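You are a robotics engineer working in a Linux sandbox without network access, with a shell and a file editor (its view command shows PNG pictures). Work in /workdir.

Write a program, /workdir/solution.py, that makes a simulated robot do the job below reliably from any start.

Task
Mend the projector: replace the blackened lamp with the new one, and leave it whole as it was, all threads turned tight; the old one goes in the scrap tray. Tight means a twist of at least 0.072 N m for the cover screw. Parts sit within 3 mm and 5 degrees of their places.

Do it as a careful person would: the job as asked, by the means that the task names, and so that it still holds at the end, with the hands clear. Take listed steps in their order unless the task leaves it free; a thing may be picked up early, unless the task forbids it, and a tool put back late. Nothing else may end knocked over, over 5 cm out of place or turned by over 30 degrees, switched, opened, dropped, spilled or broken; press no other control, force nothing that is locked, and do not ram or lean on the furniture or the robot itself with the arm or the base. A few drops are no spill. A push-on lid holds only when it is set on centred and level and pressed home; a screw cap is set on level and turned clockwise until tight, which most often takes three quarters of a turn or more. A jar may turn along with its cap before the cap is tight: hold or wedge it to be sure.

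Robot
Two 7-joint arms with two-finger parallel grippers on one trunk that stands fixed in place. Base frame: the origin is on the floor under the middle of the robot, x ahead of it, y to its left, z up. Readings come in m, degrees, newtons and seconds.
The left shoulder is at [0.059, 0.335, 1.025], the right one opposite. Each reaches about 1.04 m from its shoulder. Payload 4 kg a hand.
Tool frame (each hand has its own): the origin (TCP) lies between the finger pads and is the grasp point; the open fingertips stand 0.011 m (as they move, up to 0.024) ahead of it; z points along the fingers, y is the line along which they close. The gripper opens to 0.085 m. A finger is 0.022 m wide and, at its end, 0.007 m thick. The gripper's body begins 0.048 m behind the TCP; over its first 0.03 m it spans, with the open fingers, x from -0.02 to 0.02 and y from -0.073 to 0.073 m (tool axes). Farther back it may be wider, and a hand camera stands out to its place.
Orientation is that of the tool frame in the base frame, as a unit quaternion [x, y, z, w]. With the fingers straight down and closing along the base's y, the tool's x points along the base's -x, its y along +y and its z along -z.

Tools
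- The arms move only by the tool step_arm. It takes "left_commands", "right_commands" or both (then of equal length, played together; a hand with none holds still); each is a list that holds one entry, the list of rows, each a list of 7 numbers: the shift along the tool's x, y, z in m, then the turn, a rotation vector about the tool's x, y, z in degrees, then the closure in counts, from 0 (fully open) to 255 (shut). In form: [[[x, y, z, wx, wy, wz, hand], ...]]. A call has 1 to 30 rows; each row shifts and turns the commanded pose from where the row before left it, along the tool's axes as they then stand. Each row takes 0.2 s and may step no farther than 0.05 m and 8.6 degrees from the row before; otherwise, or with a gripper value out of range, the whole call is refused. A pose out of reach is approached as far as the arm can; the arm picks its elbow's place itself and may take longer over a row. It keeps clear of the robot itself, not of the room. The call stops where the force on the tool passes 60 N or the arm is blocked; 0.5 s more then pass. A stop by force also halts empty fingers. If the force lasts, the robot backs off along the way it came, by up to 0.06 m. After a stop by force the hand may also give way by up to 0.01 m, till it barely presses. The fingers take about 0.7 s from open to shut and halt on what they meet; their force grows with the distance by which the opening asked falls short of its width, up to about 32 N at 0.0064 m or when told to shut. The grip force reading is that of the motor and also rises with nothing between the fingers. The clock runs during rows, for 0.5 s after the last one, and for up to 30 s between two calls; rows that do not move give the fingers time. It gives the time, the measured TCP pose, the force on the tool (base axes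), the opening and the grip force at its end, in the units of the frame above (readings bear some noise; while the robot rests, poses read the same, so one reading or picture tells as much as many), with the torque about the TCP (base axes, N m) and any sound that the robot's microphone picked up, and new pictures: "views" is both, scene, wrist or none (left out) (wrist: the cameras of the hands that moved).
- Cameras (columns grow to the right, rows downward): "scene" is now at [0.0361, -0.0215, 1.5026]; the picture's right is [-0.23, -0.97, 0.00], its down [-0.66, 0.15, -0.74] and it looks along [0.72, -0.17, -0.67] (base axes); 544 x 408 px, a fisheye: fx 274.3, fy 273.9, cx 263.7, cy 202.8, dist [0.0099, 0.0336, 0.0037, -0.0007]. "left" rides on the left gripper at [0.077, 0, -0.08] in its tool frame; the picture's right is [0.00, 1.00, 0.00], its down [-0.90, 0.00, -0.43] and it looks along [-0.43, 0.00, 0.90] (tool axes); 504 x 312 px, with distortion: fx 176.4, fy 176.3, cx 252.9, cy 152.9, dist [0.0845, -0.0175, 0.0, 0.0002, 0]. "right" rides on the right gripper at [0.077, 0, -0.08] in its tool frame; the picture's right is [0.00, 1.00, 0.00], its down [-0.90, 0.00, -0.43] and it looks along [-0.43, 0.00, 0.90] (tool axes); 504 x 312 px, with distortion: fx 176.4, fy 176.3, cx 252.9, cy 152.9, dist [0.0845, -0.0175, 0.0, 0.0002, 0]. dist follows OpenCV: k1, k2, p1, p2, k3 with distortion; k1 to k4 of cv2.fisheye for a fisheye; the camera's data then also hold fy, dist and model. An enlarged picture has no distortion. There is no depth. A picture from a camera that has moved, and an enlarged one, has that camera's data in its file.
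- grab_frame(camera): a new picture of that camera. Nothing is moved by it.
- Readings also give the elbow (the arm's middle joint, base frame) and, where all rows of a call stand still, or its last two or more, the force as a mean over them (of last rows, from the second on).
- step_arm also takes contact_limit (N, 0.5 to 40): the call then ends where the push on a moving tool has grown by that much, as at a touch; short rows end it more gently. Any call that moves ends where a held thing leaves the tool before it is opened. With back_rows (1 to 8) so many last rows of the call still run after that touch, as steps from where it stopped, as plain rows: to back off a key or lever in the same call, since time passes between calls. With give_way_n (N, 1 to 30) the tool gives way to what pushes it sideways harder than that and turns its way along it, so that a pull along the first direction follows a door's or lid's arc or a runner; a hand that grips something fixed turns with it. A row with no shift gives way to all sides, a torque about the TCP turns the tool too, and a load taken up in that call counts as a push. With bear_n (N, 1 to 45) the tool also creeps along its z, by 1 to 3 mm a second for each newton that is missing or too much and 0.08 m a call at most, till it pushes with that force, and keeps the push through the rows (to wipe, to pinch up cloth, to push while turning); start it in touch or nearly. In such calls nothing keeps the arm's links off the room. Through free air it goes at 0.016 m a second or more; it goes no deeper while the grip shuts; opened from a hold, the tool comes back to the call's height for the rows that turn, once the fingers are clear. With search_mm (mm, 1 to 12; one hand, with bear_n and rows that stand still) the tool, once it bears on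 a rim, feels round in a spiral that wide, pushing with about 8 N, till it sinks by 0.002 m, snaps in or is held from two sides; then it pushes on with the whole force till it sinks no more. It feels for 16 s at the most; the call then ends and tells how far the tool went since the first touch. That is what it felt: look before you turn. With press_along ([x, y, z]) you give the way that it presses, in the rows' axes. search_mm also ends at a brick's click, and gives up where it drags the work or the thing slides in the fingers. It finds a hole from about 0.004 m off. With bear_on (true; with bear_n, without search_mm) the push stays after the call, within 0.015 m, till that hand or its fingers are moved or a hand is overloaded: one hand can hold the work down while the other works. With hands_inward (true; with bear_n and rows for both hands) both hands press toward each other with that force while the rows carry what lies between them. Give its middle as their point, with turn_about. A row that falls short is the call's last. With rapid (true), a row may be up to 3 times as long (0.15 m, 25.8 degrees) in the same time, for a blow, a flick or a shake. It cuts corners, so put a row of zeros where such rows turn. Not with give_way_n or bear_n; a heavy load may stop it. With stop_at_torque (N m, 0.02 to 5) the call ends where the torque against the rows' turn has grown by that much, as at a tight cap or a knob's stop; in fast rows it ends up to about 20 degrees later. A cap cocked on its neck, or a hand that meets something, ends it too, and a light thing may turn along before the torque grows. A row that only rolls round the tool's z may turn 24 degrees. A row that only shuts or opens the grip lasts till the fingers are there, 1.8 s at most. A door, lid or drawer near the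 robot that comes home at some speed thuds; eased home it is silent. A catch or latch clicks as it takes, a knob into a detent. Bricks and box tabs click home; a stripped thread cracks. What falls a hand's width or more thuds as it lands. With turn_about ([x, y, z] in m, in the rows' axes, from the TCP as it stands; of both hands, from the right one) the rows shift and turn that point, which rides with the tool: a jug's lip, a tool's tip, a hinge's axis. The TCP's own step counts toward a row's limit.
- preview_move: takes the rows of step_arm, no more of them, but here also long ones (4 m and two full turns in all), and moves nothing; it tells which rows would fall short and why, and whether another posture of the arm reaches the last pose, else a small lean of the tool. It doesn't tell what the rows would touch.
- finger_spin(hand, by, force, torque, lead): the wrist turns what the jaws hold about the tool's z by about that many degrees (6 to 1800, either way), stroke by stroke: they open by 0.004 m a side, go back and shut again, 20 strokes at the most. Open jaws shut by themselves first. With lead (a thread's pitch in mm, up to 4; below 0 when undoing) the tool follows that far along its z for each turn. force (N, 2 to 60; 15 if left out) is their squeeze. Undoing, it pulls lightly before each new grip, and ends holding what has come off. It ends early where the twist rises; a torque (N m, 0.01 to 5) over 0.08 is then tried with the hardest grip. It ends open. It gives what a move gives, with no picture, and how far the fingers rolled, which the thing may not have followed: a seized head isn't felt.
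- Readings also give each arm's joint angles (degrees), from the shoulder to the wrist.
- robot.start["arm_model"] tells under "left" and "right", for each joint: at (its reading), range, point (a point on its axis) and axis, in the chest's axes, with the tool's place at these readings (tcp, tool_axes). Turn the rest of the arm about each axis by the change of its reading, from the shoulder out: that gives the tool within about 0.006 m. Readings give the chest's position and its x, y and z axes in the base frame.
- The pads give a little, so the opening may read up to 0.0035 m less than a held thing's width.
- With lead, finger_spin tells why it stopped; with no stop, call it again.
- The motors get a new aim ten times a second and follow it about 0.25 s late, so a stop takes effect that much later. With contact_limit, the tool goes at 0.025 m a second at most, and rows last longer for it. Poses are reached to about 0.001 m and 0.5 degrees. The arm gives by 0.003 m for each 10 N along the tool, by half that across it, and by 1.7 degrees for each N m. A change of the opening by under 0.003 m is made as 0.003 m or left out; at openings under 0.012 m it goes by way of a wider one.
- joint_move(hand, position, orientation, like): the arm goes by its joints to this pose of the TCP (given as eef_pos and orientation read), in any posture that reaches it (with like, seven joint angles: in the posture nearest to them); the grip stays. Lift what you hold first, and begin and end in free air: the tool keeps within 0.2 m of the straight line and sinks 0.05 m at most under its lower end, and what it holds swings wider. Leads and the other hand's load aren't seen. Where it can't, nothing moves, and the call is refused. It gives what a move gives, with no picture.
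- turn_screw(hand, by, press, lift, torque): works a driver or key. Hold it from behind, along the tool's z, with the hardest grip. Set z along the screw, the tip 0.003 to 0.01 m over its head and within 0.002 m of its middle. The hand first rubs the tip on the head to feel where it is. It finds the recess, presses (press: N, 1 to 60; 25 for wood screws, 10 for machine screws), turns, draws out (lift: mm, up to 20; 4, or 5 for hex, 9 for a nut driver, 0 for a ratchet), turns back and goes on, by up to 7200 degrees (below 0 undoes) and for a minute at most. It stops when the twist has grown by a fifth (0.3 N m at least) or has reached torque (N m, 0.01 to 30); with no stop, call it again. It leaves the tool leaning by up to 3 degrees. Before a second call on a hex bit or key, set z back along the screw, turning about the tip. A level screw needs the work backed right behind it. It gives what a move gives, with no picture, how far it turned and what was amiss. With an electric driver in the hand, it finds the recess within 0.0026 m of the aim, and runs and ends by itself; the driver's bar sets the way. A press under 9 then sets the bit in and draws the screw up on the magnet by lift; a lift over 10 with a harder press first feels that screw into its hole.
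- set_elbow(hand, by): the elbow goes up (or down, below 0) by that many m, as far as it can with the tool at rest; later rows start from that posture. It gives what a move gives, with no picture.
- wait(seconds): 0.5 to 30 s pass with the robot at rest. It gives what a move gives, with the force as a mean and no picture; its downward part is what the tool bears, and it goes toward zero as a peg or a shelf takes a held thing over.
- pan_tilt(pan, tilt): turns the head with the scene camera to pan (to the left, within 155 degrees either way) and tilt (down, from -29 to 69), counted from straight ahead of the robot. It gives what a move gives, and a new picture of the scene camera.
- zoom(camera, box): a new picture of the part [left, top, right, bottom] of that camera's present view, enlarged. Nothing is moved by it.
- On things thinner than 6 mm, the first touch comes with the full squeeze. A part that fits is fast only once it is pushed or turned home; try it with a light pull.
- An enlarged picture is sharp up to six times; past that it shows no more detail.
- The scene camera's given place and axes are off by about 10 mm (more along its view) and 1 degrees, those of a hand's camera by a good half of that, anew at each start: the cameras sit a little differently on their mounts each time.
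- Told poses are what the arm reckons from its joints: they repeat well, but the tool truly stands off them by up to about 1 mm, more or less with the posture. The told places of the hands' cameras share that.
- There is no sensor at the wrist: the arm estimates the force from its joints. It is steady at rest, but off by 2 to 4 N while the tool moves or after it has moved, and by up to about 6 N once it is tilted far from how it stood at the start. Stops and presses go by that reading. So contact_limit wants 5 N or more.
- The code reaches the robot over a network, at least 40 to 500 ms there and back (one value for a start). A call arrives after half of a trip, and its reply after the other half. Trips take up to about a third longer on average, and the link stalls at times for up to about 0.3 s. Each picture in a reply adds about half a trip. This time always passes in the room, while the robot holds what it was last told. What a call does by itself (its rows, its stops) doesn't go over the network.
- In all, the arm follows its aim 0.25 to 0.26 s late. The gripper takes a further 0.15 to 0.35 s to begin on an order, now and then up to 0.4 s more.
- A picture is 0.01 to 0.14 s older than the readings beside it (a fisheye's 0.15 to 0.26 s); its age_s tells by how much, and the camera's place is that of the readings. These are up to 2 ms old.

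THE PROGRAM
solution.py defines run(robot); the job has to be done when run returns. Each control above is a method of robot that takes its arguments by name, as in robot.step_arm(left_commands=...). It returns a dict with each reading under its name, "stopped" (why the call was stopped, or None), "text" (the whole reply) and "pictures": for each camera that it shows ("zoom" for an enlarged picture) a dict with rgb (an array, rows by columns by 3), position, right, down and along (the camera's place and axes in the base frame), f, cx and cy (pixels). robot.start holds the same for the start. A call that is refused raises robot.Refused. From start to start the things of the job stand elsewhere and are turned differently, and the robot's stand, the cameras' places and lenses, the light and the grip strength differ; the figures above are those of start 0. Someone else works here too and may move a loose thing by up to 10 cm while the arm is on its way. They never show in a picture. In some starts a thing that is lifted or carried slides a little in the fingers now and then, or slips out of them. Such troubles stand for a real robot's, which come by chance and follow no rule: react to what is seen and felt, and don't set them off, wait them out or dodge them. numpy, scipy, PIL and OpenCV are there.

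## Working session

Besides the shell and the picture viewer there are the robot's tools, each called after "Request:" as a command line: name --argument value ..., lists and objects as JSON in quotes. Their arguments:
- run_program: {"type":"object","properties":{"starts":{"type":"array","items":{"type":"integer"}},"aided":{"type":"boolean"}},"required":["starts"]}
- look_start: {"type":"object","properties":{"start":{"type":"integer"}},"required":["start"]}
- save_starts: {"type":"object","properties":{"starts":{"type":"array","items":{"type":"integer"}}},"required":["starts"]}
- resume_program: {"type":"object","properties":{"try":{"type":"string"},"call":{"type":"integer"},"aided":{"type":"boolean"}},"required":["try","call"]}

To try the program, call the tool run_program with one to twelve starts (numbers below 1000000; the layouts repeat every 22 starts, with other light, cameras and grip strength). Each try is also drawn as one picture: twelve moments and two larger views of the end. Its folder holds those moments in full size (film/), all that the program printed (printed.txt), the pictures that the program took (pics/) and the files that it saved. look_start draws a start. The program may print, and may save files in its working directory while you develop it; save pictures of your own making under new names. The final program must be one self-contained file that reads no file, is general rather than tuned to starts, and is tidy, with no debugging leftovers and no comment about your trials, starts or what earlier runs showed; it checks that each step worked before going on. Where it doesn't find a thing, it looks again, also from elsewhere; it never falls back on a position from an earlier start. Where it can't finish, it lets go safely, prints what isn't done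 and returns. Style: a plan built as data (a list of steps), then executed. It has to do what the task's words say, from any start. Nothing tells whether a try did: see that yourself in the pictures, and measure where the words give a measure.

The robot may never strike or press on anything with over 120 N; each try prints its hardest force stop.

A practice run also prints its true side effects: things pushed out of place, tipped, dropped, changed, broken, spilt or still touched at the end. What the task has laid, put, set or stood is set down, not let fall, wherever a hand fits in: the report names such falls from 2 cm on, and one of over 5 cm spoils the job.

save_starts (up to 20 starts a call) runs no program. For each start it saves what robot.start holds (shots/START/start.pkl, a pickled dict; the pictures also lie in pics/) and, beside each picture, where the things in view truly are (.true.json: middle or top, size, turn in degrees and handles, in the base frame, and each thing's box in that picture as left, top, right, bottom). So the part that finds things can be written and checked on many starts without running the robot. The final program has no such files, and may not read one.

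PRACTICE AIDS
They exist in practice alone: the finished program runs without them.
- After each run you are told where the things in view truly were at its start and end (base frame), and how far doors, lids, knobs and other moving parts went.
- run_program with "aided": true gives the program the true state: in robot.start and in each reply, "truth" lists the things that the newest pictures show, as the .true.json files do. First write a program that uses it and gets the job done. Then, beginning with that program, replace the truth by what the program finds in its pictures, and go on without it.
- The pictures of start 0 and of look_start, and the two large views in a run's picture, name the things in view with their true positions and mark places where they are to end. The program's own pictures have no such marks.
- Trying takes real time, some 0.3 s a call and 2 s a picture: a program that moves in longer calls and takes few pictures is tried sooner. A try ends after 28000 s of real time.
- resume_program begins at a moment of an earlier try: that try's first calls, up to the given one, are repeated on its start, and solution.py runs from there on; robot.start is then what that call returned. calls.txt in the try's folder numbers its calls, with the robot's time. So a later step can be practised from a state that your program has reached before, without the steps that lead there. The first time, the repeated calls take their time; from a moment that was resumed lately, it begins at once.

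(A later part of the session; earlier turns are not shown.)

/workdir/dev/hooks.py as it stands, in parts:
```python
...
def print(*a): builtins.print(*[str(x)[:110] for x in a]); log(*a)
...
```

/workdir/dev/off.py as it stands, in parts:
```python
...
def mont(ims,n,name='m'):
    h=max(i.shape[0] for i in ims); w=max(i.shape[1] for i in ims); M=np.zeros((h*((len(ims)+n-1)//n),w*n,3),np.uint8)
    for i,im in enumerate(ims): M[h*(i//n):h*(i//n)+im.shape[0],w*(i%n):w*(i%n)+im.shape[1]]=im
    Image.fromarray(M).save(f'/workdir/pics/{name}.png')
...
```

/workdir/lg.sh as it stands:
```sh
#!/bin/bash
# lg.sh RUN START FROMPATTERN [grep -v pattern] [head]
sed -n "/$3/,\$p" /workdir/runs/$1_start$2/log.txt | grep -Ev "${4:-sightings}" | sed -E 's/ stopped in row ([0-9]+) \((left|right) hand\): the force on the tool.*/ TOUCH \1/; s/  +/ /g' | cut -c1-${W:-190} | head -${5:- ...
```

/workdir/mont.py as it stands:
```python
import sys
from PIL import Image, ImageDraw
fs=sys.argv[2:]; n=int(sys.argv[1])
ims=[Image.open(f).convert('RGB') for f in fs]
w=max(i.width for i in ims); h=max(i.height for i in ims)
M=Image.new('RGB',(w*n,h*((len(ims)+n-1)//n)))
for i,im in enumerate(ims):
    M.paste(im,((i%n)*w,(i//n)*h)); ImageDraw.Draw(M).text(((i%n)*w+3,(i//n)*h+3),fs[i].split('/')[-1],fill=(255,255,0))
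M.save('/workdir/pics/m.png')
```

```bash
cd /workdir; W=200 ./lg.sh 071 16 'STEP 4' 'bear_n|plan proj|examine left proj' 150
```

```text
 138 c82 STEP 4 break the cover screws loose real 401
 146 c87 slots 0 v024 score 0.74 bearing 58.8 off [-0.7 0.2] true [59.0] [(-31.0, 0, 0.887, [-0.6, -0.6])]
 146 c87 DRIVEN 0 0
 152 c92 slots 1 v026 score 0.86 bearing 59.6 off [ 0.3 -0.3] true [59.0] [(-31.0, 0, 0.887, [-0.2, -1.5])]
 152 c92 DRIVEN 1 0
 152 c92 plan screwdriver cost 2.9 left [0.7456 0.3595 0.7775] tilt 15 posture [ 0.641 60.406 15.587 52.61 -64.255]
 159 c96 examine left screwdriver v027 score 0.78 [0.8001 0.2983 0.7548] d 0.20 err [ 0.4 0.1 -1. ] yaw 132.3/-47.0 tilt 83.5/0
 176 c106 taken screwdriver w 0.0355 g 20.1 j [-3.4, 54.6, 11.3, 56.0, -24.8, 63.6, 67.3]
 176 c107 grip screwdriver v028 sc 0.81 moved [ 0.2 -0. -0.2] turn [-0. 0.5 -0. ] w 0.0355 new err [-0.8 0.8 -1.5] yaw 132.3/-47.0 tilt 84.0/0
 183 c108 left 2 {} [0.7464, 0.3577, 0.8799] F [0.6, 1.3, 1.2] T 0.13 w 0.0 g 11.5 j [-4, 54, 11, 55, -24, 66, 66] stopped in row 2 (left hand): the held thing left the tool; the comman 
 183 c108 TROUBLE the screwdriver slipped out of the fingers ['drive_screws', 'ready_driver', 'swivel_driver', 'go', 'travel', 'move', 'pl', 'play', 'read']
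 190 c112 STEP 4 break the cover screws loose real 443
 194 c116 slots 0 v030 score 0.86 bearing 58.7 off [-0.6 0.1] true [59.0] [(-31.0, 0, 0.887, [-0.4, -0.6])]
 194 c116 DRIVEN 0 -0
 200 c121 slots 1 v032 score 0.86 bearing 59.7 off [ 0.3 -0.3] true [59.0] [(-31.0, 0, 0.887, [-0.3, -1.3])]
 200 c121 DRIVEN 1 0
 207 c125 examine left screwdriver v033 score 0.70 [0.8134 0.3194 0.7555] d 0.29 err [ 0.2 2.2 -1.3] yaw 151.1/-25.0 tilt 83.5/37
 207 c126 examine left screwdriver v034 score 0.64 [0.8129 0.319 0.7556] d 0.29 err [-0.1 2.2 -1.2] yaw 150.5/-25.0 tilt 83.5/37
 207 c127 examine left screwdriver v035 score 0.70 [0.8131 0.3192 0.7552] d 0.29 err [-0. 2. -1.6] yaw 151.0/-25.0 tilt 83.5/37
 207 c128 examine left screwdriver v036 score 0.66 [0.8129 0.3189 0.7557] d 0.29 err [-0.1 2. -1.1] yaw 150.6/-25.0 tilt 83.5/37
 207 c128 plan screwdriver cost 3.2 left [0.7438 0.3579 0.7778] tilt 10 posture [ 0.642 60.098 6.954 52.927 -37.599]
 216 c132 examine left screwdriver v037 score 0.80 [0.8159 0.3244 0.7567] d 0.19 err [ 0. 1.6 -0.1] yaw 158.6/-25.0 tilt 83.5/37
 234 c142 taken screwdriver w 0.0365 g 19.5 j [4.7, 54.6, 21.0, 56.1, -23.9, 64.1, 37.1]
 234 c143 grip screwdriver v038 sc 0.81 moved [0.1 0. 0.7] turn [ 0. -0.2 0.3] w 0.0365 new err [ 0.7 2.4 -1.1] yaw 158.3/-25.0 tilt 83.3/37
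 246 c147 ELBOW [52.7, 77.7, 48.5, 70.6, 33.4, 51.6, 61.1] [40.0, 70.5, 19.3, 70.0, 63.5, 65.9, 46.1] None
 250 c148 left 30 {'contact_limit': 6} [0.7284, 0.2781, 0.8293] F [-0.8, 0.8, 3.2] T -0.12 w 0.0365 g 19.9 j [40, 72, 19, 69, 63, 66, 45] TOUCH 20
 265 c157 swivelled left slant -2.0 tip [-0.0057 0.0006 0.0881] handle [-0.003 0. 0.0106] w 0.0352 g 18.2
 265 c158 grip screwdriver v039 sc 0.68 moved [-7. -0.4 0.2] turn [ 0.1 -6.1 2.1] w 0.0352 new err [ 3.6 0.9 -1.6] yaw 57.9/82.0 tilt 17.9/94
 265 c158 ready slant -8.1
 276 c163 grip screwdriver v041 sc 0.65 moved [ 0.3 -0.6 -0.1] turn [-0.1 0.1 3. ] w 0.0352 new err [ 2. 3.1 -1.6] yaw 128.8/-72.0 tilt 0.3/81
 288 c165 left 21 {'contact_limit': 5} [0.6358, 0.3959, 0.9709] F [-0.4, 0.3, 1.6] T -0.06 w 0.0352 g 17.4 j [-17, 38, -13, 69, 1, 70, 53] TOUCH 15
 288 c166 bit v042 score 0.53 off [ 2.4 -2.6 0. ] true [([3.2, 13.7, 0.9], -31.0, 0)]
 296 c171 left 8 {'contact_limit': 5} [0.6392, 0.4103, 0.9729] F [-0.1, 0.5, 2.2] T -0.04 w 0.0352 g 18.4 j [-18, 38, -13, 66, 2, 71, 54] TOUCH 8
 296 c171 tip [-1.1 0.8 -1.5] heading -46
 297 c172 tip [-0.2 0.4 -1.6] heading -47
 303 c173 tip [ 1.5 0.5 -2.5] heading 13
 304 c174 left 3 {} [0.6409, 0.4069, 0.9719] F [0.4, -0.5, 12.2] T 0.12 w 0.0352 g 18.2 j [-6, 35, 3, 72, -2, 65, 0] 
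 304 c174 tip [ 1.8 0.4 -2.5] heading 9
 307 c175 left 7 {'contact_limit': 30} [0.639, 0.4059, 0.9756] F [1.8, -1.1, 0.1] T 0.06 w 0.0352 g 18.7 j [-6, 35, 3, 71, -2, 66, 0] 
 307 c175 tip [-0.8 -0.7 1.2] heading 9
 309 c179 slots 0 v044 score 0.78 bearing 63.9 off [-0.8 0.1] true [63.0] [(-27.0, 0, 0.887, [-0.4, -0.2])]
 309 c179 DRIVEN 0 5
 309 c180 grip screwdriver v045 sc 0.62 moved [-5.5 -0.6 -1.5] turn [-0.1 -2. 0.9] w 0.0352 new err [-0.4 3.2 -0.6] yaw 174.2/-27.0 tilt 0.2/81
 309 c180 ready slant -10.0
 319 c185 grip screwdriver v047 sc 0.68 moved [0.6 0.5 1.5] turn [-0.2 0.9 2. ] w 0.0352 new err [ 1.3 2.7 -2.7] yaw 131.1/-66.0 tilt 1.1/80
 328 c187 left 21 {'contact_limit': 5} [0.6358, 0.3959, 0.9708] F [0.8, 0.8, 2.4] T 0.06 w 0.0352 g 17.9 j [-16, 37, -10, 70, -1, 68, 50] TOUCH 13
 328 c188 bit v048 score 0.59 off [ 2. -2.1 0. ] true [([3.9, 13.2, 0.8], -27.0, 0)]
 335 c193 left 9 {'contact_limit': 5} [0.6413, 0.4097, 0.9735] F [0.1, -1.2, 0.4] T 0.2 w 0.0352 g 17.9 j [-17, 38, -10, 67, -1, 70, 51] TOUCH 9
 335 c193 tip [ 0.1 0.1 -0.8] heading -41
 337 c194 tip [ 0.3 -0.2 -0.8] heading -41
 342 c195 tip [ 2.9 1.2 -2.6] heading 14
 343 c196 left 3 {} [0.6416, 0.4077, 0.9716] F [-0.8, 1.1, 10.7] T -0.1 w 0.0352 g 18.6 j [-5, 34, 5, 74, -4, 62, 2] 
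 343 c196 tip [ 3.3 0.5 -2.6] heading 9
 346 c197 left 7 {'contact_limit': 30} [0.6405, 0.4063, 0.9756] F [-0.5, -0.5, -0.2] T -0.02 w 0.0352 g 18.0 j [-5, 34, 5, 73, -4, 64, 2] 
 346 c197 tip [ 1.1 -1.3 1.3] heading 9
 348 c201 slots 0 v050 score 0.77 bearing 62.4 off [-0.8 0.3] true [63.0] [(-27.0, 0, 0.887, [-0.5, -0.1])]
 348 c201 DRIVEN 0 4
 348 c202 grip screwdriver v051 sc 0.67 moved [-7.2 -0.7 -2.4] turn [-0.1 -3.8 2.7] w 0.0352 new err [-1. 2.3 0.4] yaw 169.1/-35.0 tilt 3.2/82
 364 c205 left 30 {'contact_limit': 6} [0.7235, 0.2728, 0.8322] F [0.5, 0.6, 2.1] T 0.0 w 0.0352 g 17.9 j [28, 56, 27, 65, 2, 53, -75] TOUCH 22
 370 c209 swivelled left slant -2.0 tip [-0.0035 -0.001 0.0869] handle [-0.0008 0. 0.0094] w 0.0352 g 17.8
 370 c210 grip screwdriver v052 sc 0.70 moved [-0. 0.1 -0.5] turn [-0.2 -0.3 2.9] w 0.0352 new err [-0.9 0.4 -1. ] yaw -132.9/48.0 tilt 11.8/72
 370 c210 ready slant -2.3
 380 c215 grip screwdriver v054 sc 0.63 moved [-0.7 -0.2 -0.8] turn [-0.2 -0.7 2.7] w 0.0352 new err [ 1.7 2.9 -0.1] yaw 121.0/-70.0 tilt 0.6/80
 389 c217 left 21 {'contact_limit': 5} [0.6357, 0.3961, 0.9692] F [0.2, 0.5, 1.5] T 0.12 w 0.0352 g 17.8 j [-11, 39, -7, 64, 2, 75, 48] TOUCH 12
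 389 c218 bit v055 score 0.69 off [-2.3 1.4 0. ] true [([8.3, 9.4, 1.0], -27.0, 0)]
 397 c223 left 8 {'contact_limit': 5} [0.6443, 0.406, 0.9712] F [1.1, -0.5, 2.4] T -0.04 w 0.0352 g 18.1 j [-12, 41, -7, 61, 2, 77, 49] TOUCH 8
 397 c223 tip [-0.3 0.6 -1.5] heading -42
 398 c224 tip [-0.3 0.5 -1.5] heading -42
 404 c225 tip [ 0.6 0.7 -2.7] heading 14
 405 c226 left 3 {} [0.6458, 0.4083, 0.97] F [-1.2, 1.0, 10.1] T 0.07 w 0.0352 g 17.3 j [-5, 40, 6, 64, -4, 74, 1] 
 405 c226 tip [ 0.8 0.6 -2.7] heading 9
 407 c227 left 7 {'contact_limit': 30} [0.6452, 0.4072, 0.9749] F [-0.4, 0.0, -1.1] T -0.07 w 0.0352 g 18.2 j [-5, 40, 6, 62, -4, 76, 1] 
 407 c227 tip [-0.3 -0.8 2.2] heading 9
 411 c231 slots 0 v057 score 0.77 bearing 63.8 off [-0.6 -0. ] true [63.0] [(-27.0, 0, 0.887, [-1.0, 0.1])]
 411 c231 DRIVEN 0 5
 411 c232 grip screwdriver v058 sc 0.75 moved [-4.9 0. -0.8] turn [-0.3 -3.8 2. ] w 0.0352 new err [0.2 1.2 0.1] yaw 161.5/-21.0 tilt 3.4/78
 411 c232 ready slant -6.7
 419 c236 grip screwdriver v060 sc 0.74 moved [-0.2 -0.3 -0.2] turn [-0.1 -0.2 1.2] w 0.0352 new err [ 1. 2.9 -0.8] yaw 119.6/-71.0 tilt 0.5/81
 426 c238 left 21 {'contact_limit': 5} [0.6365, 0.3946, 0.9692] F [0.1, 0.4, 1.7] T 0.23 w 0.0352 g 17.8 j [-13, 38, -7, 68, -1, 71, 50] TOUCH 12
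 426 c239 bit v061 score 0.62 off [ 2. -2.3 0. ] true [([4.8, 13.7, 1.1], -27.0, 0)]
 433 c244 left 8 {'contact_limit': 5} [0.6411, 0.4098, 0.9716] F [-1.3, 1.3, 0.4] T 0.0 w 0.0352 g 17.7 j [-15, 38, -7, 66, -1, 72, 51] TOUCH 8
 433 c244 tip [-0.9 1. -1.1] heading -41
 435 c245 tip [-0.6 0.8 -1.6] heading -41
 440 c246 tip [ 1.7 1. -2.7] heading 14
 442 c247 left 3 {} [0.6426, 0.408, 0.97] F [-1.6, 0.8, 10.5] T -0.07 w 0.0352 g 18.2 j [-4, 36, 7, 71, -5, 66, 3] 
 442 c247 tip [ 1.9 0.8 -2.7] heading 9
 444 c248 left 7 {'contact_limit': 30} [0.6413, 0.4075, 0.9741] F [-0.6, -0.3, -0.1] T 0.03 w 0.0352 g 18.2 j [-5, 36, 6, 70, -5, 67, 3] 
 444 c248 tip [ 0.1 -0.1 1.4] heading 9
 446 c252 slots 0 v063 score 0.80 bearing 63.3 off [-0.7 0. ] true [63.0] [(-27.0, 0, 0.887, [-0.9, -0.0])]
 446 c252 DRIVEN 0 5
 446 c252 TROUBLE the driver does not turn the screw ['drive_screws']
 446 c252 STEP 4 break the cover screws loose real 773
 446 c254 slots 0 v065 score 0.79 bearing 63.2 off [-0.5 0.1] true [63.0] [(-27.0, 0, 0.887, [-0.7, 0.1])]
 446 c254 DRIVEN 0 4
 451 c257 slots 1 v067 score 0.79 bearing 59.3 off [ 0.4 -0.3] true [59.0] [(-31.0, 0, 0.887, [-0.4, -1.4])]
 451 c257 DRIVEN 1 -0
 451 c258 grip screwdriver v068 sc 0.75 moved [-4.4 -0.1 -2.7] turn [-0.4 -1.9 1.2] w 0.0352 new err [1.7 2.3 1.1] yaw 114.3/-69.0 tilt 1.4/80
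 451 c258 ready slant -8.7
 457 c262 grip screwdriver v070 sc 0.80 moved [-0.7 0.1 1.4] turn [-0.1 0.2 0.7] w 0.0352 new err [ 1.2 2.5 -1.1] yaw 116.7/-71.0 tilt 0.1/81
 463 c264 left 21 {'contact_limit': 5} [0.6368, 0.3955, 0.9691] F [1.0, 0.7, 1.8] T 0.15 w 0.0352 g 18.1 j [-14, 36, -6, 70, -4, 68, 53] TOUCH 13
 463 c265 bit v071 score 0.45 off [ 1.9 -2. 0. ] true [([3.3, 12.8, 0.8], -27.0, 0)]
 478 c270 left 30 {'contact_limit': 6} [0.7268, 0.2746, 0.8319] F [0.7, 1.2, 1.3] T 0.04 w 0.0352 g 17.7 j [25, 57, 26, 62, -2, 57, -70] TOUCH 23
 484 c274 swivelled left slant -0.0 tip [-0.003 -0.0004 0.0863] handle [-0.003 -0.0001 0.0088] w 0.0352 g 17.9
 488 c278 slots 0 v073 score 0.76 bearing 62.2 off [-0.3 0. ] true [63.0] [(-27.0, 0, 0.887, [-1.0, 0.3])]
 488 c278 DRIVEN 0 3
 488 c279 grip screwdriver v074 sc 0.72 moved [-0.6 -0.2 -1.7] turn [ 0. -0.7 1.8] w 0.0352 new err [-0.6 0.3 -0.6] yaw -142.9/47.0 tilt 9.5/74
 488 c279 ready slant -0.7
 495 c283 grip screwdriver v076 sc 0.71 moved [0. 0.4 0.1] turn [-0.3 0.1 0.7] w 0.0352 new err [ 0.8 2.3 -0.7] yaw 113.1/-69.0 tilt 0.4/80
 502 c285 left 21 {'contact_limit': 5} [0.637, 0.3942, 0.9681] F [0.7, 0.0, 1.5] T -0.03 w 0.0352 g 17.8 j [-9, 40, -5, 63, 3, 77, 47] TOUCH 12
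 502 c286 bit v077 score 0.38 off [ 2.9 -1.7 0. ] true [([3.6, 12.8, 1.0], -27.0, 0)]
 509 c291 tip [ 0.4 -0.9 -3.7] heading -42
 511 c292 tip [ 0.4 -0.7 -3.7] heading -42
 516 c293 tip [ 0.4 -3.5 -3.6] heading 14
 517 c294 left 3 {} [0.6455, 0.4043, 0.968] F [0.0, -2.5, 7.0] T 0.05 w 0.0352 g 17.8 j [-4, 41, 7, 60, -5, 78, 1] 
 517 c294 tip [ 0.3 -3.2 -3.6] heading 9
 520 c295 left 7 {'contact_limit': 30} [0.6449, 0.4068, 0.974] F [0.6, 0.7, -0.7] T 0.08 w 0.0352 g 18.1 j [-4, 41, 7, 59, -4, 79, 1] 
 520 c295 tip [-0.7 -0.1 2.4] heading 9
 522 c299 TROUBLE the slots of the screw cannot be made out ['drive_screws', 'is_driven', 'slots_of']
 522 c299 STEP 4 break the cover screws loose real 866
 522 c301 slots 0 v080 score 0.78 bearing 62.6 off [-0.6 0.1] true [63.0] [(-27.0, 0, 0.887, [-0.5, 0.4])]
 522 c301 DRIVEN 0 4
 527 c304 slots 1 v082 score 0.80 bearing 59.2 off [ 0.4 -0.2] true [59.0] [(-31.0, 0, 0.887, [-0.3, -0.9])]
 527 c304 DRIVEN 1 -0
 527 c305 grip screwdriver v083 sc 0.76 moved [ 0.6 -0.1 -1.5] turn [-0.1 -0. 3. ] w 0.0352 new err [1.2 2.3 0.5] yaw 108.4/-59.0 tilt 9.5/74
 527 c305 ready slant -0.7
 533 c309 grip screwdriver v085 sc 0.65 moved [-0.4 0.2 0.1] turn [-0.2 -0.1 1.4] w 0.0352 new err [1. 2.4 0.6] yaw 109.4/-67.0 tilt 0.2/80
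 541 c311 left 21 {'contact_limit': 5} [0.6372, 0.3944, 0.968] F [0.0, -0.1, 1.3] T 0.05 w 0.0352 g 18.2 j [-8, 40, -3, 63, 2, 77, 48] TOUCH 11
 541 c312 bit v086 score 0.67 off [ 2.2 -2.4 0. ] true [([4.1, 13.3, 0.8], -27.0, 0)]
 548 c317 left 8 {'contact_limit': 5} [0.641, 0.4081, 0.9701] F [-0.9, 0.0, 2.2] T 0.11 w 0.0352 g 18.3 j [-10, 41, -3, 61, 2, 78, 49] TOUCH 8
 548 c317 tip [-0.9 0.5 -1.4] heading -42
 550 c318 tip [-0.7 0.3 -1.3] heading -42
 555 c319 tip [ 1.9 0.4 -2.6] heading 14
 556 c320 left 3 {} [0.643, 0.4074, 0.9689] F [-1.5, 0.9, 10.2] T 0.02 w 0.0352 g 18.3 j [-4, 41, 8, 61, -6, 77, 2] 
 556 c320 tip [ 2.1 0.3 -2.6] heading 9
 559 c321 left 7 {'contact_limit': 30} [0.6414, 0.407, 0.9735] F [-0.1, 0.2, -1.1] T -0.02 w 0.0352 g 17.8 j [-4, 41, 8, 61, -6, 78, 2] 
 559 c321 tip [-0.2 -0.3 2. ] heading 9
 561 c325 slots 0 v088 score 0.75 bearing 64.0 off [-0.6 0.2] true [63.0] [(-27.0, 0, 0.887, [-0.6, -0.0])]
 561 c325 DRIVEN 0 5
 561 c326 grip screwdriver v089 sc 0.82 moved [-5.7 0.1 -0.6] turn [-0.1 -1.5 1.3] w 0.0352 new err [-0.6 1. -0.7] yaw 150.7/-15.0 tilt 8.0/75
 561 c326 ready slant -2.3
 568 c330 grip screwdriver v091 sc 0.62 moved [ 0.3 -0.3 -1. ] turn [-0.1 -0.2 1.2] w 0.0352 new err [ 0.7 2. -0.3] yaw 107.9/-66.0 tilt 0.3/81
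 576 c332 left 21 {'contact_limit': 5} [0.6373, 0.3937, 0.9679] F [0.3, 0.8, 1.9] T 0.07 w 0.0352 g 17.4 j [-9, 39, -4, 65, 1, 74, 47] TOUCH 11
 576 c333 bit v092 score 0.63 off [ 1.9 -2.2 0. ] true [([3.8, 14.1, 1.0], -27.0, 0)]
 583 c338 left 8 {'contact_limit': 5} [0.6408, 0.4083, 0.97] F [-0.2, -0.1, 0.9] T 0.01 w 0.0352 g 17.7 j [-10, 40, -4, 63, 1, 76, 48] TOUCH 8
 583 c338 tip [-1.1 0.5 -1.4] heading -41
 585 c339 tip [-0.8 0.3 -1.1] heading -41
 590 c340 tip [ 1. 0.3 -2.3] heading 14
 591 c341 left 3 {} [0.6424, 0.4074, 0.9691] F [-1.7, 0.7, 7.0] T 0.1 w 0.0352 g 18.0 j [-4, 39, 8, 64, -6, 74, 2] 
 591 c341 tip [ 1.1 0.3 -2.3] heading 9
 594 c342 left 7 {'contact_limit': 30} [0.6414, 0.4076, 0.9752] F [-0.8, 0.8, 0.2] T 0.01 w 0.0352 g 17.5 j [-4, 39, 8, 63, -6, 75, 2] 
```

```bash
cd /workdir; sed -n '/ 673 c394 TROUBLE/,$p' runs/071_start16/log.txt | cut -c1-200 | sed -E 's/  +/ /g' | head -40; grep -B3 'slots of the screw' runs/071_start13/log.txt | cut -c1-200; ls runs/071_start16 | grep -E 'v07[89]|v10[0-9]' | tr '\n' ' '; ls runs/071_start16/pics | tail -3;  ls runs/071_start16/pics | wc -l; ls runs/071_start13/pics | grep -E '^0?20[6-9]'
```

```text
 673 c394 TROUBLE the slots of the screw cannot be made out ['drive_screws', 'is_driven', 'slots_of']
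 673 c394 Could not break the cover screws loose: the slots of the screw cannot be made out.
 673 c395 grip screwdriver v106 sc 0.79 moved [-4.3 -0.3 -0.9] turn [ 0.1 -1. 1.5] w 0.0352 new err [-0.2 1.3 -0.7] yaw 144.7/-23.0 tilt 3.9/79
 688 c398 left 30 {'contact_limit': 6} [0.7378, 0.3038, 0.8299] F [0.2, 0.3, 1.3] T 0.06 w 0.0352 g 18.0 j [-9, 71, -18, 28, 0, 87, 107] stopped in row 24 (left hand): the force on the tool chang
 690 c399 left 4 {'bear_n': 11.399999999999999} [0.7381, 0.305, 0.8295] F [-1.6, 1.6, 9.8] T -0.03 w 0.0352 g 17.7 j [-9, 71, -18, 28, 0, 87, 107] 
 691 c400 left 5 {'bear_n': 11.399999999999999} [0.7384, 0.3019, 0.8286] F [-1.8, 1.8, 10.1] T 0.09 w 0.0352 g 18.3 j [-4, 65, -13, 38, 6, 78, 102] 
 693 c401 left 5 {'bear_n': 11.399999999999999} [0.7377, 0.2993, 0.8276] F [-1.2, 1.5, 9.4] T -0.02 w 0.0352 g 18.1 j [4, 62, -6, 45, 14, 72, 94] 
 695 c402 left 5 {'bear_n': 11.399999999999999} [0.736, 0.2964, 0.8266] F [-0.1, 1.2, 8.5] T -0.02 w 0.0352 g 18.6 j [12, 61, 0, 50, 21, 69, 86] 
 697 c403 left 5 {'bear_n': 11.399999999999999} [0.7358, 0.2945, 0.8245] F [-1.0, 0.4, 7.8] T -0.05 w 0.0352 g 17.6 j [20, 63, 7, 51, 28, 70, 78] 
 699 c404 left 5 {'bear_n': 11.399999999999999} [0.7357, 0.2926, 0.823] F [0.5, 0.7, 8.5] T 0.14 w 0.0352 g 17.9 j [27, 68, 14, 51, 34, 71, 70] 
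 701 c405 left 5 {'bear_n': 11.399999999999999} [0.7348, 0.2916, 0.8208] F [-0.3, 1.1, 9.7] T -0.13 w 0.0349 g 18.0 j [32, 74, 20, 48, 39, 76, 65] 
 703 c407 swivelled left slant 70.0 tip [0.0679 0.0001 0.0395] handle [-0.0049 0. 0.013 ] w 0.0349 g 18.2
 703 c408 grip screwdriver v107 sc 0.95 moved [-4.7 -0.6 -5.2] turn [-0. -2.3 -0.4] w 0.0349 new err [2.5 1.8 0.8] yaw 40.9/-122.0 tilt 9.9/77
 710 c412 spots v108 92 [(0.53, 0.85), (0.55, 0.82), (0.59, 0.66), (0.63, 0.65), (0.67, 0.63), (0.49, 0.83), (0.56, 0.78), (0.49, 0.87)]
 710 c412 taken screwdriver w 0.0352 g 18.2 j [-20.4, 18.9, -14.5, 84.0, 5.0, 77.7, 150.1]
 710 c413 grip screwdriver v109 sc 0.86 moved [-1.4 0.2 4.3] turn [ 0. -3.6 0.2] w 0.0352 new err [ 1.8 0.3 -0.8] yaw 18.6/-149.0 tilt 64.1/49
 710 c414 grip screwdriver v110 sc 0.85 moved [ 0.1 0.1 -0.1] turn [ 0. -0.1 0.1] w 0.0352 new err [ 1.7 0.2 -0.6] yaw 18.4/-149.0 tilt 64.0/49
 719 c416 spots v111 92 [(0.53, 0.85), (0.55, 0.82), (0.59, 0.66), (0.63, 0.64), (0.49, 0.83), (0.56, 0.78), (0.49, 0.87), (0.58, 0.7)]
 719 c416 taken screwdriver w 0.0352 g 17.4 j [-20.4, 18.8, -14.5, 84.0, 5.0, 77.7, 150.1]
 719 c417 grip screwdriver v112 sc 0.84 moved [-0.2 0.1 0.3] turn [ 0. -0.3 0.1] w 0.0352 new err [ 1.8 0.3 -0.8] yaw 18.2/-149.0 tilt 63.8/49
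 719 c418 grip screwdriver v113 sc 0.84 moved [ 0.1 -0. -0.2] turn [ 0. 0.1 -0. ] w 0.0352 new err [ 1.7 0.3 -0.7] yaw 18.2/-149.0 tilt 63.9/49
 727 c420 spots v114 92 [(0.53, 0.85), (0.55, 0.82), (0.59, 0.66), (0.63, 0.65), (0.49, 0.83), (0.56, 0.78), (0.49, 0.87), (0.58, 0.7)]
 727 c420 taken screwdriver w 0.0352 g 18.5 j [-20.4, 18.8, -14.5, 84.0, 5.0, 77.7, 150.1]
 727 c421 grip screwdriver v115 sc 0.86 moved [-0.2 -0.3 0.3] turn [ 0. -0.1 -0.3] w 0.0352 new err [ 1.9 0.3 -0.9] yaw 18.5/-149.0 tilt 63.8/49
 727 c422 grip screwdriver v116 sc 0.85 moved [ 0.3 0.3 -0.4] turn [0. 0.2 0.3] w 0.0352 new err [ 1.7 0.2 -0.7] yaw 18.3/-149.0 tilt 64.0/49
 735 c424 spots v117 92 [(0.53, 0.85), (0.55, 0.82), (0.59, 0.66), (0.63, 0.65), (0.49, 0.83), (0.56, 0.78), (0.49, 0.87), (0.58, 0.7)]
 735 c424 taken screwdriver w 0.0352 g 17.8 j [-20.4, 18.8, -14.5, 84.0, 5.0, 77.7, 150.1]
 735 c425 grip screwdriver v118 sc 0.86 moved [-0.1 -0.2 0.1] turn [ 0. 0. -0.3] w 0.0352 new err [ 1.8 0.2 -0.8] yaw 18.6/-149.0 tilt 64.0/49
 735 c425 Could not put away what is held: no place for the screwdriver.
 784 c432 left 30 {'contact_limit': 6} [0.4882, 0.4084, 0.8589] F [-1.3, 0.4, 0.7] T 0.09 w 0.0352 g 17.7 j [-20, 31, -13, 104, 10, 46, 146] stopped in row 11 (left hand): the force on the tool c
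 787 c434 left 8 {'contact_limit': 10} [0.4889, 0.4088, 0.8987] F [0.6, -0.4, -0.6] T -0.11 w 0.0515 g 0.0 j [-21, 28, -14, 101, 9, 53, 147] heard: thud, thud
 793 c438 Not done: break the cover screws loose; lay the screwdriver down; undo the first screw; stand the first screw in its peg; undo the second screw; stand the second screw in its peg; take the 
 793 c438 END real 1222
  397 c203       tip [0.4 0.1 3. ] heading 52
  398 c204   plan projector cost 0.8 right [0.5443 0.065  0.9164] tilt 162 posture [  0.827 119.197 178.461 136.744 176.623]
  403 c208   examine right projector v042 score 0.99 [0.5933 0.0662 0.808 ] d 0.29 err [-0.7 -0.5  0.8] yaw -78.4/-79.0 tilt 0.0/0
  403 c209 TROUBLE the slots of the screw cannot be made out ['drive_screws', 'is_driven', 'slots_of']
v078_projector.jpg v078_projector.pkl v079_projector.jpg v079_projector.pkl v100_slots.jpg v100_slots.pkl v101_grip.jpg v101_grip.pkl v102_projector.jpg v102_projector.pkl v103_grip.jpg v103_grip.pkl v104_bit.jpg v104_bit.pkl v105_projector.jpg v105_projector.pkl v106_grip.jpg v106_grip.pkl v107_grip.jpg v107_grip.pkl v108_spots.jpg v108_spots.pkl v109_grip.jpg v109_grip.pkl 466_zoom.png
467_zoom.json
467_zoom.png
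324
```

```bash
cd /workdir; python3 - <<'EOF'
import glob,json,os
for run,calls in(('071_start13',[209]),('071_start16',[299,394])):
    L=[l.split() for l in open(f'runs/{run}/calls.txt')]
    pics=sorted(glob.glob(f'runs/{run}/pics/*.png'))
    pics=[p for p in pics if not os.path.basename(p).startswith('000')]
    pc=[l for l in L if l and l[0].isdigit() and l[-1] in('zoom','pan_tilt')]
    print(len(pics),len(pc))
    for c in calls:
        i=[int(l[0]) for l in pc].index(c); print(pics[i])
EOF
```

```text
216 216
runs/071_start13/pics/1055_zoom.png
159 159
runs/071_start16/pics/335_zoom.png
runs/071_start16/pics/435_zoom.png
```

```bash
cd /workdir; python3 - <<'EOF'
import glob,json,os
out=[]
for run,calls in(('071_start13',[208,209]),('071_start16',[298,299,394])):
    L=[l.split() for l in open(f'runs/{run}/calls.txt')]
    pics=sorted(glob.glob(f'runs/{run}/pics/*.png'),key=lambda p:int(os.path.basename(p).split('_')[0]))
    pics=[p for p in pics if not os.path.basename(p).startswith('000')]
    pc=[l for l in L if l and l[0].isdigit() and l[-1] in('zoom','pan_tilt')]
    for c in calls:
        i=[int(l[0]) for l in pc].index(c); out.append(pics[i])
os.system('python3 mont.py 3 '+' '.join(out)+' runs/071_start13/v145_grip.jpg runs/071_start16/v039_grip.jpg runs/071_start16/v042_bit.jpg runs/071_start16/v077_bit.jpg')
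EOF
```

```text
(no output)
```

View /workdir/pics/m.png

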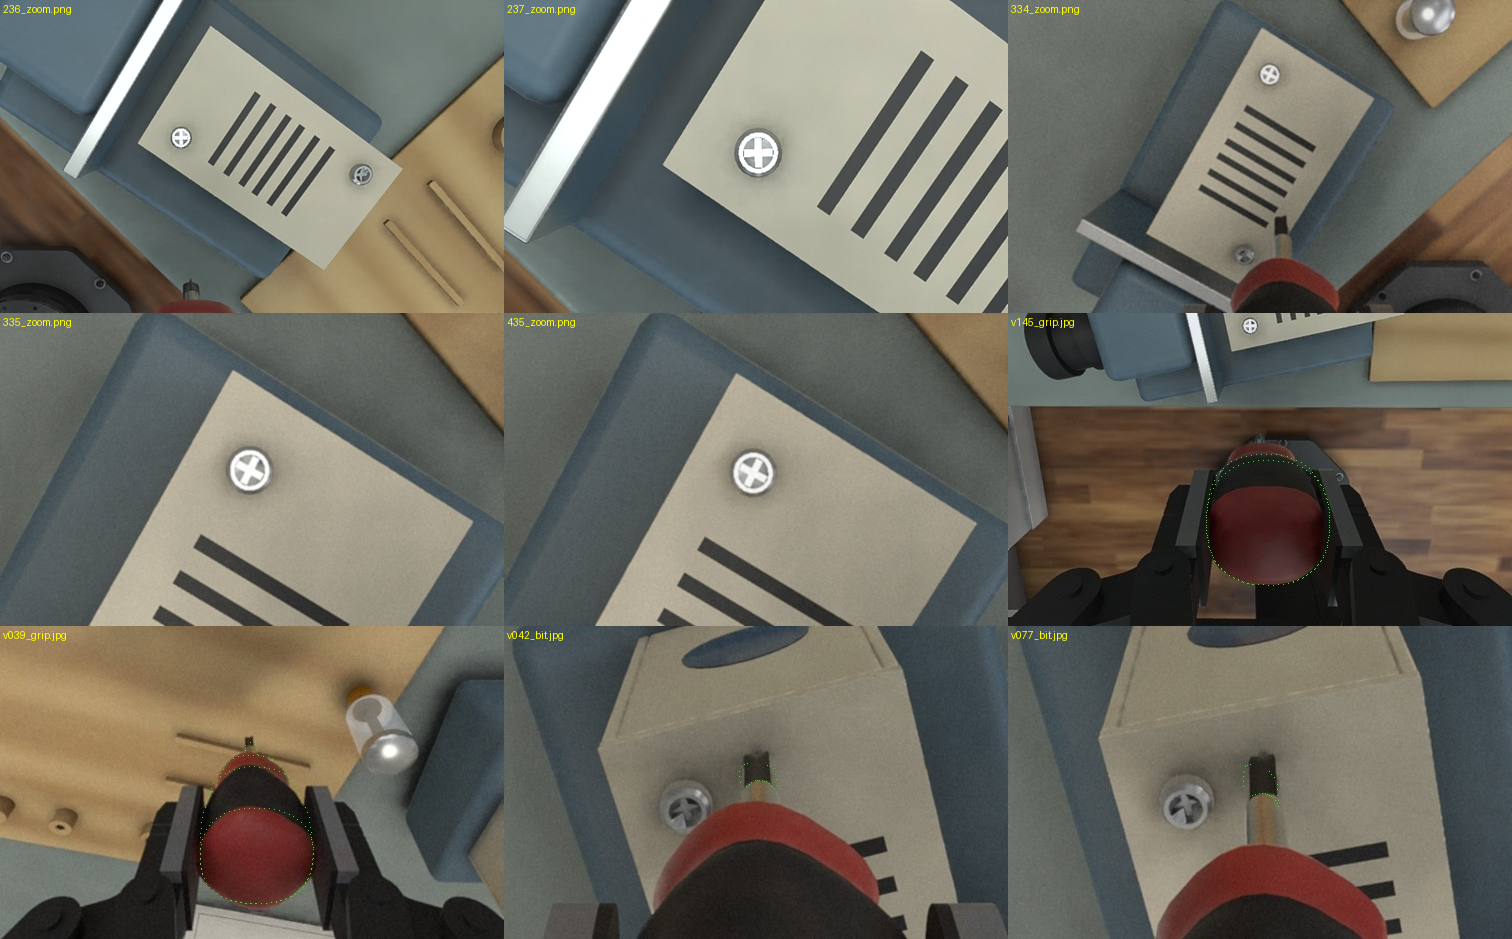

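```bash
cd /workdir; W=200 ./lg.sh 071 21 'STEP 15' 'plan proj|examine right proj' 90
```

```text
 1283 c707 STEP 15 put the cover back real 1500
 1283 c707 plan cover cost 0.5 left [0.574 0.5702 0.8071] tilt 0 posture [ 0.574 48.337 0. 53.252 53.925]
 1290 c711 examine left cover v102 score 0.99 [0.5742 0.5706 0.7444] d 0.23 err [ 0.2 -0.4 -0.8] yaw -101.6/-102.0 tilt 0.0/0
 1307 c721 taken cover w 0.054 g 26.3 j [-19.1, 42.5, 11.5, 73.2, -8.5, 65.1, -47.0]
 1307 c722 grip cover v103 sc 0.97 moved [-0.2 -0.2 -0.4] turn [0.1 0.1 0. ] w 0.054 new err [ 0.3 -0.2 -0.4] yaw -101.6/-102.0 tilt 0.1/0
 1314 c725 examine left projector v104 score 0.91 [0.5959 0.035 0.8077] d 0.27 err [-1.9 -0.5 0.5] yaw -100.8/-102.0 tilt 0.0/0
 1316 c727 grip cover v105 sc 0.97 moved [ 0.1 0.1 -0. ] turn [-0.1 0. -0. ] w 0.054 new err [ 0. -0.2 -0.4] yaw -100.9/-101.0 tilt 0.3/0
 1332 c734 left 30 {'contact_limit': 6} [0.5964, 0.0356, 0.8687] F [-2.3, -0.3, 1.5] T -0.13 w 0.054 g 27.0 j [32, 50, 8, 63, -7, 68, -104] TOUCH 23
 1332 c734 touched [ 0.3 -0.2 -0.8] left [0.5964 0.0356 0.8687] tilt 0 posture [ 0.634 50.168 0. 68.295 108.25 ]
 1334 c735 left 4 {'bear_n': 8.1} [0.5964, 0.0356, 0.8687] F [-3.3, 0.3, 6.2] T -0.01 w 0.054 g 26.3 j [32, 50, 8, 63, -7, 68, -104] 
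 1334 c735 home [ 0.3 -0.2 -0.8]
 1341 c740 examine left projector v106 score 0.97 [0.5961 0.0354 0.8077] d 0.23 err [-1.6 -0.1 0.5] yaw -100.9/-102.0 tilt 0.0/0
 1341 c741 seat cover v107 [0.97 0.97 0.34] err [-0.9 -0.6 0.5] yaw -100.9/-101.0 tilt 0.0/0
 1341 c741 STEP 16 put the first screw back and run it in real 1556
 1341 c741 plan pair of pegs cost 2.8 right [ 0.7486 -0.2011 0.7868] tilt 20 posture [ 0.64 60.241 21.514 50.809 68.526]
 1355 c746 examine right pair of pegs v108 score 0.75 [ 0.7502 -0.2241 0.7605] d 0.16 err [-0.7 0. 0.5] yaw -85.8/-86.0
 1355 c747 head v109 score 0.94 off [ 0.5 -0.3 0. ] true [([1.0, -0.2, 0.3], -27.0, 0)]
 1367 c754 right 26 {'contact_limit': 6} [0.7495, -0.202, 0.7904] F [1.6, 1.0, 2.1] T 0.07 w 0.0 g 17.0 j [3, 60, 0, 59, -21, 52, 69] TOUCH 12
 1378 c762 pinched w 0.0087 g 26.6 right [ 0.7489 -0.2012 0.8001] tilt 20 posture [ 0.64 58.982 21.206 51.367 67.764]
 1383 c767 mouth v111 score 0.85 off [0.3 0.7 0. ] true []
 1392 c772 right 19 {'contact_limit': 6} [0.6038, -0.0017, 0.9147] F [1.8, 1.4, 2.4] T 0.06 w 0.0087 g 26.5 j [20, 42, -5, 73, -16, 54, 64] TOUCH 10
 1392 c772 screw at [[-0.1, 0.9, 3.3]] tilt 0.5
 1398 c778 head v113 score 0.97 off [-0.2 0.7 0. ] true [([0.5, -0.3, -0.0], -8.0, 0)]
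 1413 c785 right 26 {'contact_limit': 6} [0.5998, 0.0172, 0.9076] F [1.0, 1.6, 1.7] T -0.06 w 0.0 g 17.4 j [37, 53, 11, 49, -9, 79, 3] TOUCH 18
 1525 c827 right 26 {'contact_limit': 6} [0.6033, -0.0031, 0.9116] F [0.6, 0.2, 2.0] T 0.17 w 0.0 g 17.1 j [48, 55, 46, 53, -36, 83, 18] TOUCH 13
 1529 c830 spin 0 -1 7 height -0.1 hold True seated 4.1
 1535 c834 ELBOW [52.7, 37.7, 43.8, 80.0, -32.7, 65.1, 40.4] [44.4, 34.6, 28.1, 79.6, -21.9, 61.4, 32.7] None
 1535 c836 head v116 score 0.97 off [0.4 0.2 0. ] true [([0.4, -0.0, -3.0], -10.0, 0)]
 1538 c839 slots 0 v118 score 0.86 bearing 79.7 off [0.4 0.4] true [80.0] [(-10.0, 0, 0.887, [1.0, 0.3])]
 1551 c846 right 26 {'contact_limit': 6} [0.5989, 0.0177, 0.9079] F [0.8, 0.3, 1.7] T 0.08 w 0.0 g 17.0 j [43, 54, 28, 49, -22, 81, 10] TOUCH 18
 1585 c864 right 26 {'contact_limit': 6} [0.6032, -0.0028, 0.9116] F [-0.5, 0.6, 1.9] T -0.06 w 0.0 g 17.6 j [47, 55, 44, 53, -35, 83, 18] TOUCH 15
 1590 c867 spin 0 -1 1 height -0.4 hold True seated 4.1
 1596 c871 ELBOW [52.0, 37.1, 42.1, 80.4, -31.7, 64.3, 39.5] [40.7, 33.6, 21.4, 79.9, -17.6, 60.0, 29.2] None
 1596 c873 slots 0 v121 score 0.84 bearing 78.8 off [0.4 0.3] true [79.0] [(-11.0, 0, 0.887, [0.6, 0.3])]
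 1596 c873 STEP 17 put the second screw back and run it in real 1816
 1596 c873 plan pair of pegs cost 2.8 right [ 0.752 -0.2463 0.7868] tilt 20 posture [ 0.642 60.512 21.998 52.456 72.539]
 1604 c877 examine right pair of pegs v122 score 0.77 [ 0.7504 -0.2243 0.7605] d 0.15 err [-0.4 -0.2 0.5] yaw -86.0/-86.0
 1604 c878 head v123 score 0.94 off [ 1. -0.1 0. ] true [([-0.1, 0.0, 0.3], -173.0, 0)]
 1616 c885 right 26 {'contact_limit': 6} [0.7541, -0.2468, 0.7904] F [0.4, -0.1, 2.7] T -0.07 w 0.0 g 21.9 j [3, 60, 10, 59, -32, 55, 78] TOUCH 11
 1627 c893 pinched w 0.0087 g 26.6 right [ 0.7531 -0.2475 0.8002] tilt 20 posture [ 0.644 59.637 21.747 53.957 71.759]
 1633 c898 mouth v125 score 0.74 off [-0. -0.4 0. ] true []
 1643 c904 right 19 {'contact_limit': 6} [0.5889, 0.0735, 0.9139] F [0.9, -0.7, 2.9] T 0.02 w 0.0087 g 27.4 j [34, 45, 7, 67, -24, 57, 60] TOUCH 11
 1643 c904 screw at [[0.4, -0.8, 2.9]] tilt 0.3
 1650 c910 head v127 score 0.97 off [ 0.5 -0.8 0. ] true [([0.2, 0.4, -0.0], -157.0, 0)]
 1661 c915 examine left projector v128 score 0.98 [0.596 0.0361 0.8077] d 0.22 err [-1. 0.4 0.5] yaw -101.7/-102.0 tilt 0.0/0
 1669 c918 left 26 {'contact_limit': 6} [0.5927, 0.0543, 0.907] F [-0.6, -0.3, 2.0] T 0.07 w 0.0 g 16.9 j [22, 46, -10, 63, 8, 71, -6] TOUCH 19
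 1778 c960 left 26 {'contact_limit': 6} [0.5888, 0.075, 0.9112] F [-1.4, -0.3, 0.7] T 0.03 w 0.0 g 17.0 j [10, 48, -34, 65, 26, 74, -16] TOUCH 15
 1782 c963 spin 1 -1 7 height 6.2 hold True seated -2.0
 1786 c967 examine left projector v129 score 0.99 [0.5954 0.0365 0.8077] d 0.23 err [-1.4 0.7 0.5] yaw -101.8/-102.0 tilt 0.0/0
 1786 c968 head v130 score 0.96 off [ 0.2 -1.3 0. ] true [([0.6, -0.0, -3.0], -160.0, 0)]
 1791 c972 examine left projector v131 score 0.98 [0.5958 0.0365 0.8077] d 0.22 err [-0.9 0.7 0.5] yaw -101.9/-102.0 tilt 0.0/0
 1800 c975 left 26 {'contact_limit': 6} [0.5928, 0.0545, 0.9074] F [-2.7, -0.8, -0.1] T 0.01 w 0.0 g 16.9 j [13, 50, -34, 62, 26, 75, -17] TOUCH 19
 1858 c1001 left 26 {'contact_limit': 6} [0.588, 0.0751, 0.9113] F [-1.2, 0.3, 0.8] T 0.07 w 0.0 g 16.8 j [10, 48, -34, 66, 26, 73, -16] TOUCH 14
 1862 c1004 spin 1 -1 3 height 5.9 hold True seated -2.0
 1866 c1008 examine left projector v132 score 0.99 [0.5954 0.0368 0.8077] d 0.23 err [-1.3 1. 0.5] yaw -101.9/-102.0 tilt 0.0/0
 1866 c1009 head v133 score 0.95 off [ 0.2 -1.4 0. ] true [([0.5, -0.2, -3.0], -162.0, 0)]
 1871 c1013 examine left projector v134 score 0.98 [0.5956 0.0364 0.8077] d 0.22 err [-1.1 0.6 0.5] yaw -101.9/-102.0 tilt 0.0/0
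 1879 c1016 left 26 {'contact_limit': 6} [0.5925, 0.0542, 0.9073] F [-0.3, 0.2, -0.5] T -0.04 w 0.0 g 16.8 j [13, 50, -34, 61, 26, 75, -17] TOUCH 18
 1940 c1042 left 26 {'contact_limit': 6} [0.5886, 0.0748, 0.9112] F [-3.5, -0.1, 1.3] T 0.06 w 0.0 g 16.9 j [10, 49, -34, 65, 26, 74, -16] TOUCH 13
 1944 c1045 spin 1 -1 3 height 5.9 hold True seated -2.0
 1948 c1049 examine left projector v135 score 0.99 [0.5957 0.0364 0.8077] d 0.23 err [-1.1 0.7 0.5] yaw -101.9/-102.0 tilt 0.0/0
 1948 c1050 head v136 score 0.95 off [ 0.2 -1.3 0. ] true [([0.3, 0.1, -3.0], -164.0, 0)]
 1953 c1054 examine left projector v137 score 0.98 [0.5959 0.0362 0.8077] d 0.22 err [-0.8 0.5 0.5] yaw -101.9/-102.0 tilt 0.0/0
 1962 c1057 left 26 {'contact_limit': 6} [0.5924, 0.054, 0.9074] F [-3.5, 0.8, 0.1] T -0.06 w 0.0 g 17.6 j [13, 50, -32, 62, 25, 75, -16] TOUCH 20
 2024 c1083 left 26 {'contact_limit': 6} [0.5888, 0.0753, 0.9112] F [-1.6, 0.8, 2.8] T 0.01 w 0.0 g 17.0 j [9, 49, -37, 65, 28, 74, -17] TOUCH 15
 2028 c1086 spin 1 -1 3 height 5.8 hold True seated -2.0
 2032 c1090 examine left projector v138 score 0.99 [0.5953 0.0364 0.8077] d 0.23 err [-1.4 0.6 0.5] yaw -101.9/-102.0 tilt 0.0/0
 2032 c1091 head v139 score 0.95 off [ 0.2 -1.3 0. ] true [([0.7, 0.1, -3.0], -165.0, 0)]
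 2032 c1091 TROUBLE the screw does not go down ['run_screw_in']
 2037 c1093 STEP 17 put the second screw back and run it in real 2306
 2040 c1096 examine left projector v140 score 0.98 [0.5957 0.0366 0.8077] d 0.22 err [-0.9 0.8 0.5] yaw -102.0/-102.0 tilt 0.0/0
 2049 c1099 left 26 {'contact_limit': 6} [0.5929, 0.0546, 0.9072] F [-1.5, 0.3, 0.7] T 0.04 w 0.0 g 17.1 j [12, 51, -36, 62, 28, 76, -18] TOUCH 20
 2126 c1130 left 12 {} [0.5887, 0.0755, 0.9114] F [-0.8, 0.4, 1.1] T 0.02 w 0.0 g 16.9 j [44, 47, 39, 67, -29, 75, -80] stopped in row 2 (left hand): the held thing left the tool; the comman 
 2139 c1137 left 26 {'contact_limit': 6} [0.5885, 0.0755, 0.9112] F [-1.3, 0.3, 0.6] T 0.09 w 0.0 g 16.7 j [9, 49, -36, 65, 27, 74, -17] TOUCH 14
 2143 c1140 spin 1 -1 7 height 6.0 hold False seated -2.0
 2147 c1144 examine left projector v141 score 0.99 [0.5956 0.0365 0.8077] d 0.23 err [-1.1 0.7 0.5] yaw -101.9/-102.0 tilt 0.0/0
 2147 c1145 head v142 score 0.95 off [ 0.1 -1.3 0. ] true [([0.5, -0.0, -3.0], -168.0, 0)]
 2152 c1149 examine left projector v143 score 0.98 [0.5959 0.0365 0.8077] d 0.22 err [-0.6 0.6 0.5] yaw -102.1/-102.0 tilt 0.0/0
 2160 c1152 left 26 {'contact_limit': 6} [0.5925, 0.0543, 0.9073] F [-2.4, -0.7, 1.8] T 0.08 w 0.0 g 16.5 j [12, 51, -35, 62, 28, 75, -18] TOUCH 17
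 2219 c1178 left 26 {'contact_limit': 6} [0.5889, 0.075, 0.9111] F [-3.0, -0.6, 1.8] T 0.12 w 0.0 g 16.6 j [10, 48, -34, 65, 26, 73, -16] TOUCH 12
 2223 c1181 spin 1 -1 3 height 5.8 hold True seated -2.0
 2228 c1185 examine left projector v144 score 0.99 [0.5953 0.0366 0.8077] d 0.23 err [-1.3 0.8 0.5] yaw -102.0/-102.0 tilt 0.0/0
 2228 c1186 head v145 score 0.95 off [ 0.1 -1.3 0. ] true [([0.7, -0.1, -3.0], -169.0, 0)]
 2233 c1190 examine left projector v146 score 0.98 [0.596 0.0365 0.8077] d 0.22 err [-0.6 0.7 0.5] yaw -102.0/-102.0 tilt 0.0/0
 2241 c1193 left 26 {'contact_limit': 6} [0.593, 0.0544, 0.9071] F [-0.7, -0.9, 1.3] T 0.0 w 0.0 g 16.5 j [13, 50, -32, 62, 25, 74, -16] TOUCH 20
 2298 c1217 left 26 {'contact_limit': 6} [0.5889, 0.0747, 0.9113] F [-2.5, -0.7, 1.3] T 0.01 w 0.0 g 16.8 j [8, 50, -40, 64, 30, 76, -18] TOUCH 14
 2302 c1220 spin 1 -1 3 height 6.2 hold True seated -2.0
 2306 c1224 examine left projector v147 score 0.99 [0.5954 0.0364 0.8077] d 0.23 err [-1.2 0.6 0.5] yaw -102.0/-102.0 tilt 0.0/0
 2306 c1225 head v148 score 0.95 off [-0. -1.2 0. ] true [([0.7, -0.1, -3.0], -170.0, 0)]
 2312 c1229 examine left projector v149 score 0.98 [0.5958 0.0362 0.8077] d 0.22 err [-0.7 0.4 0.5] yaw -102.1/-102.0 tilt 0.0/0
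```

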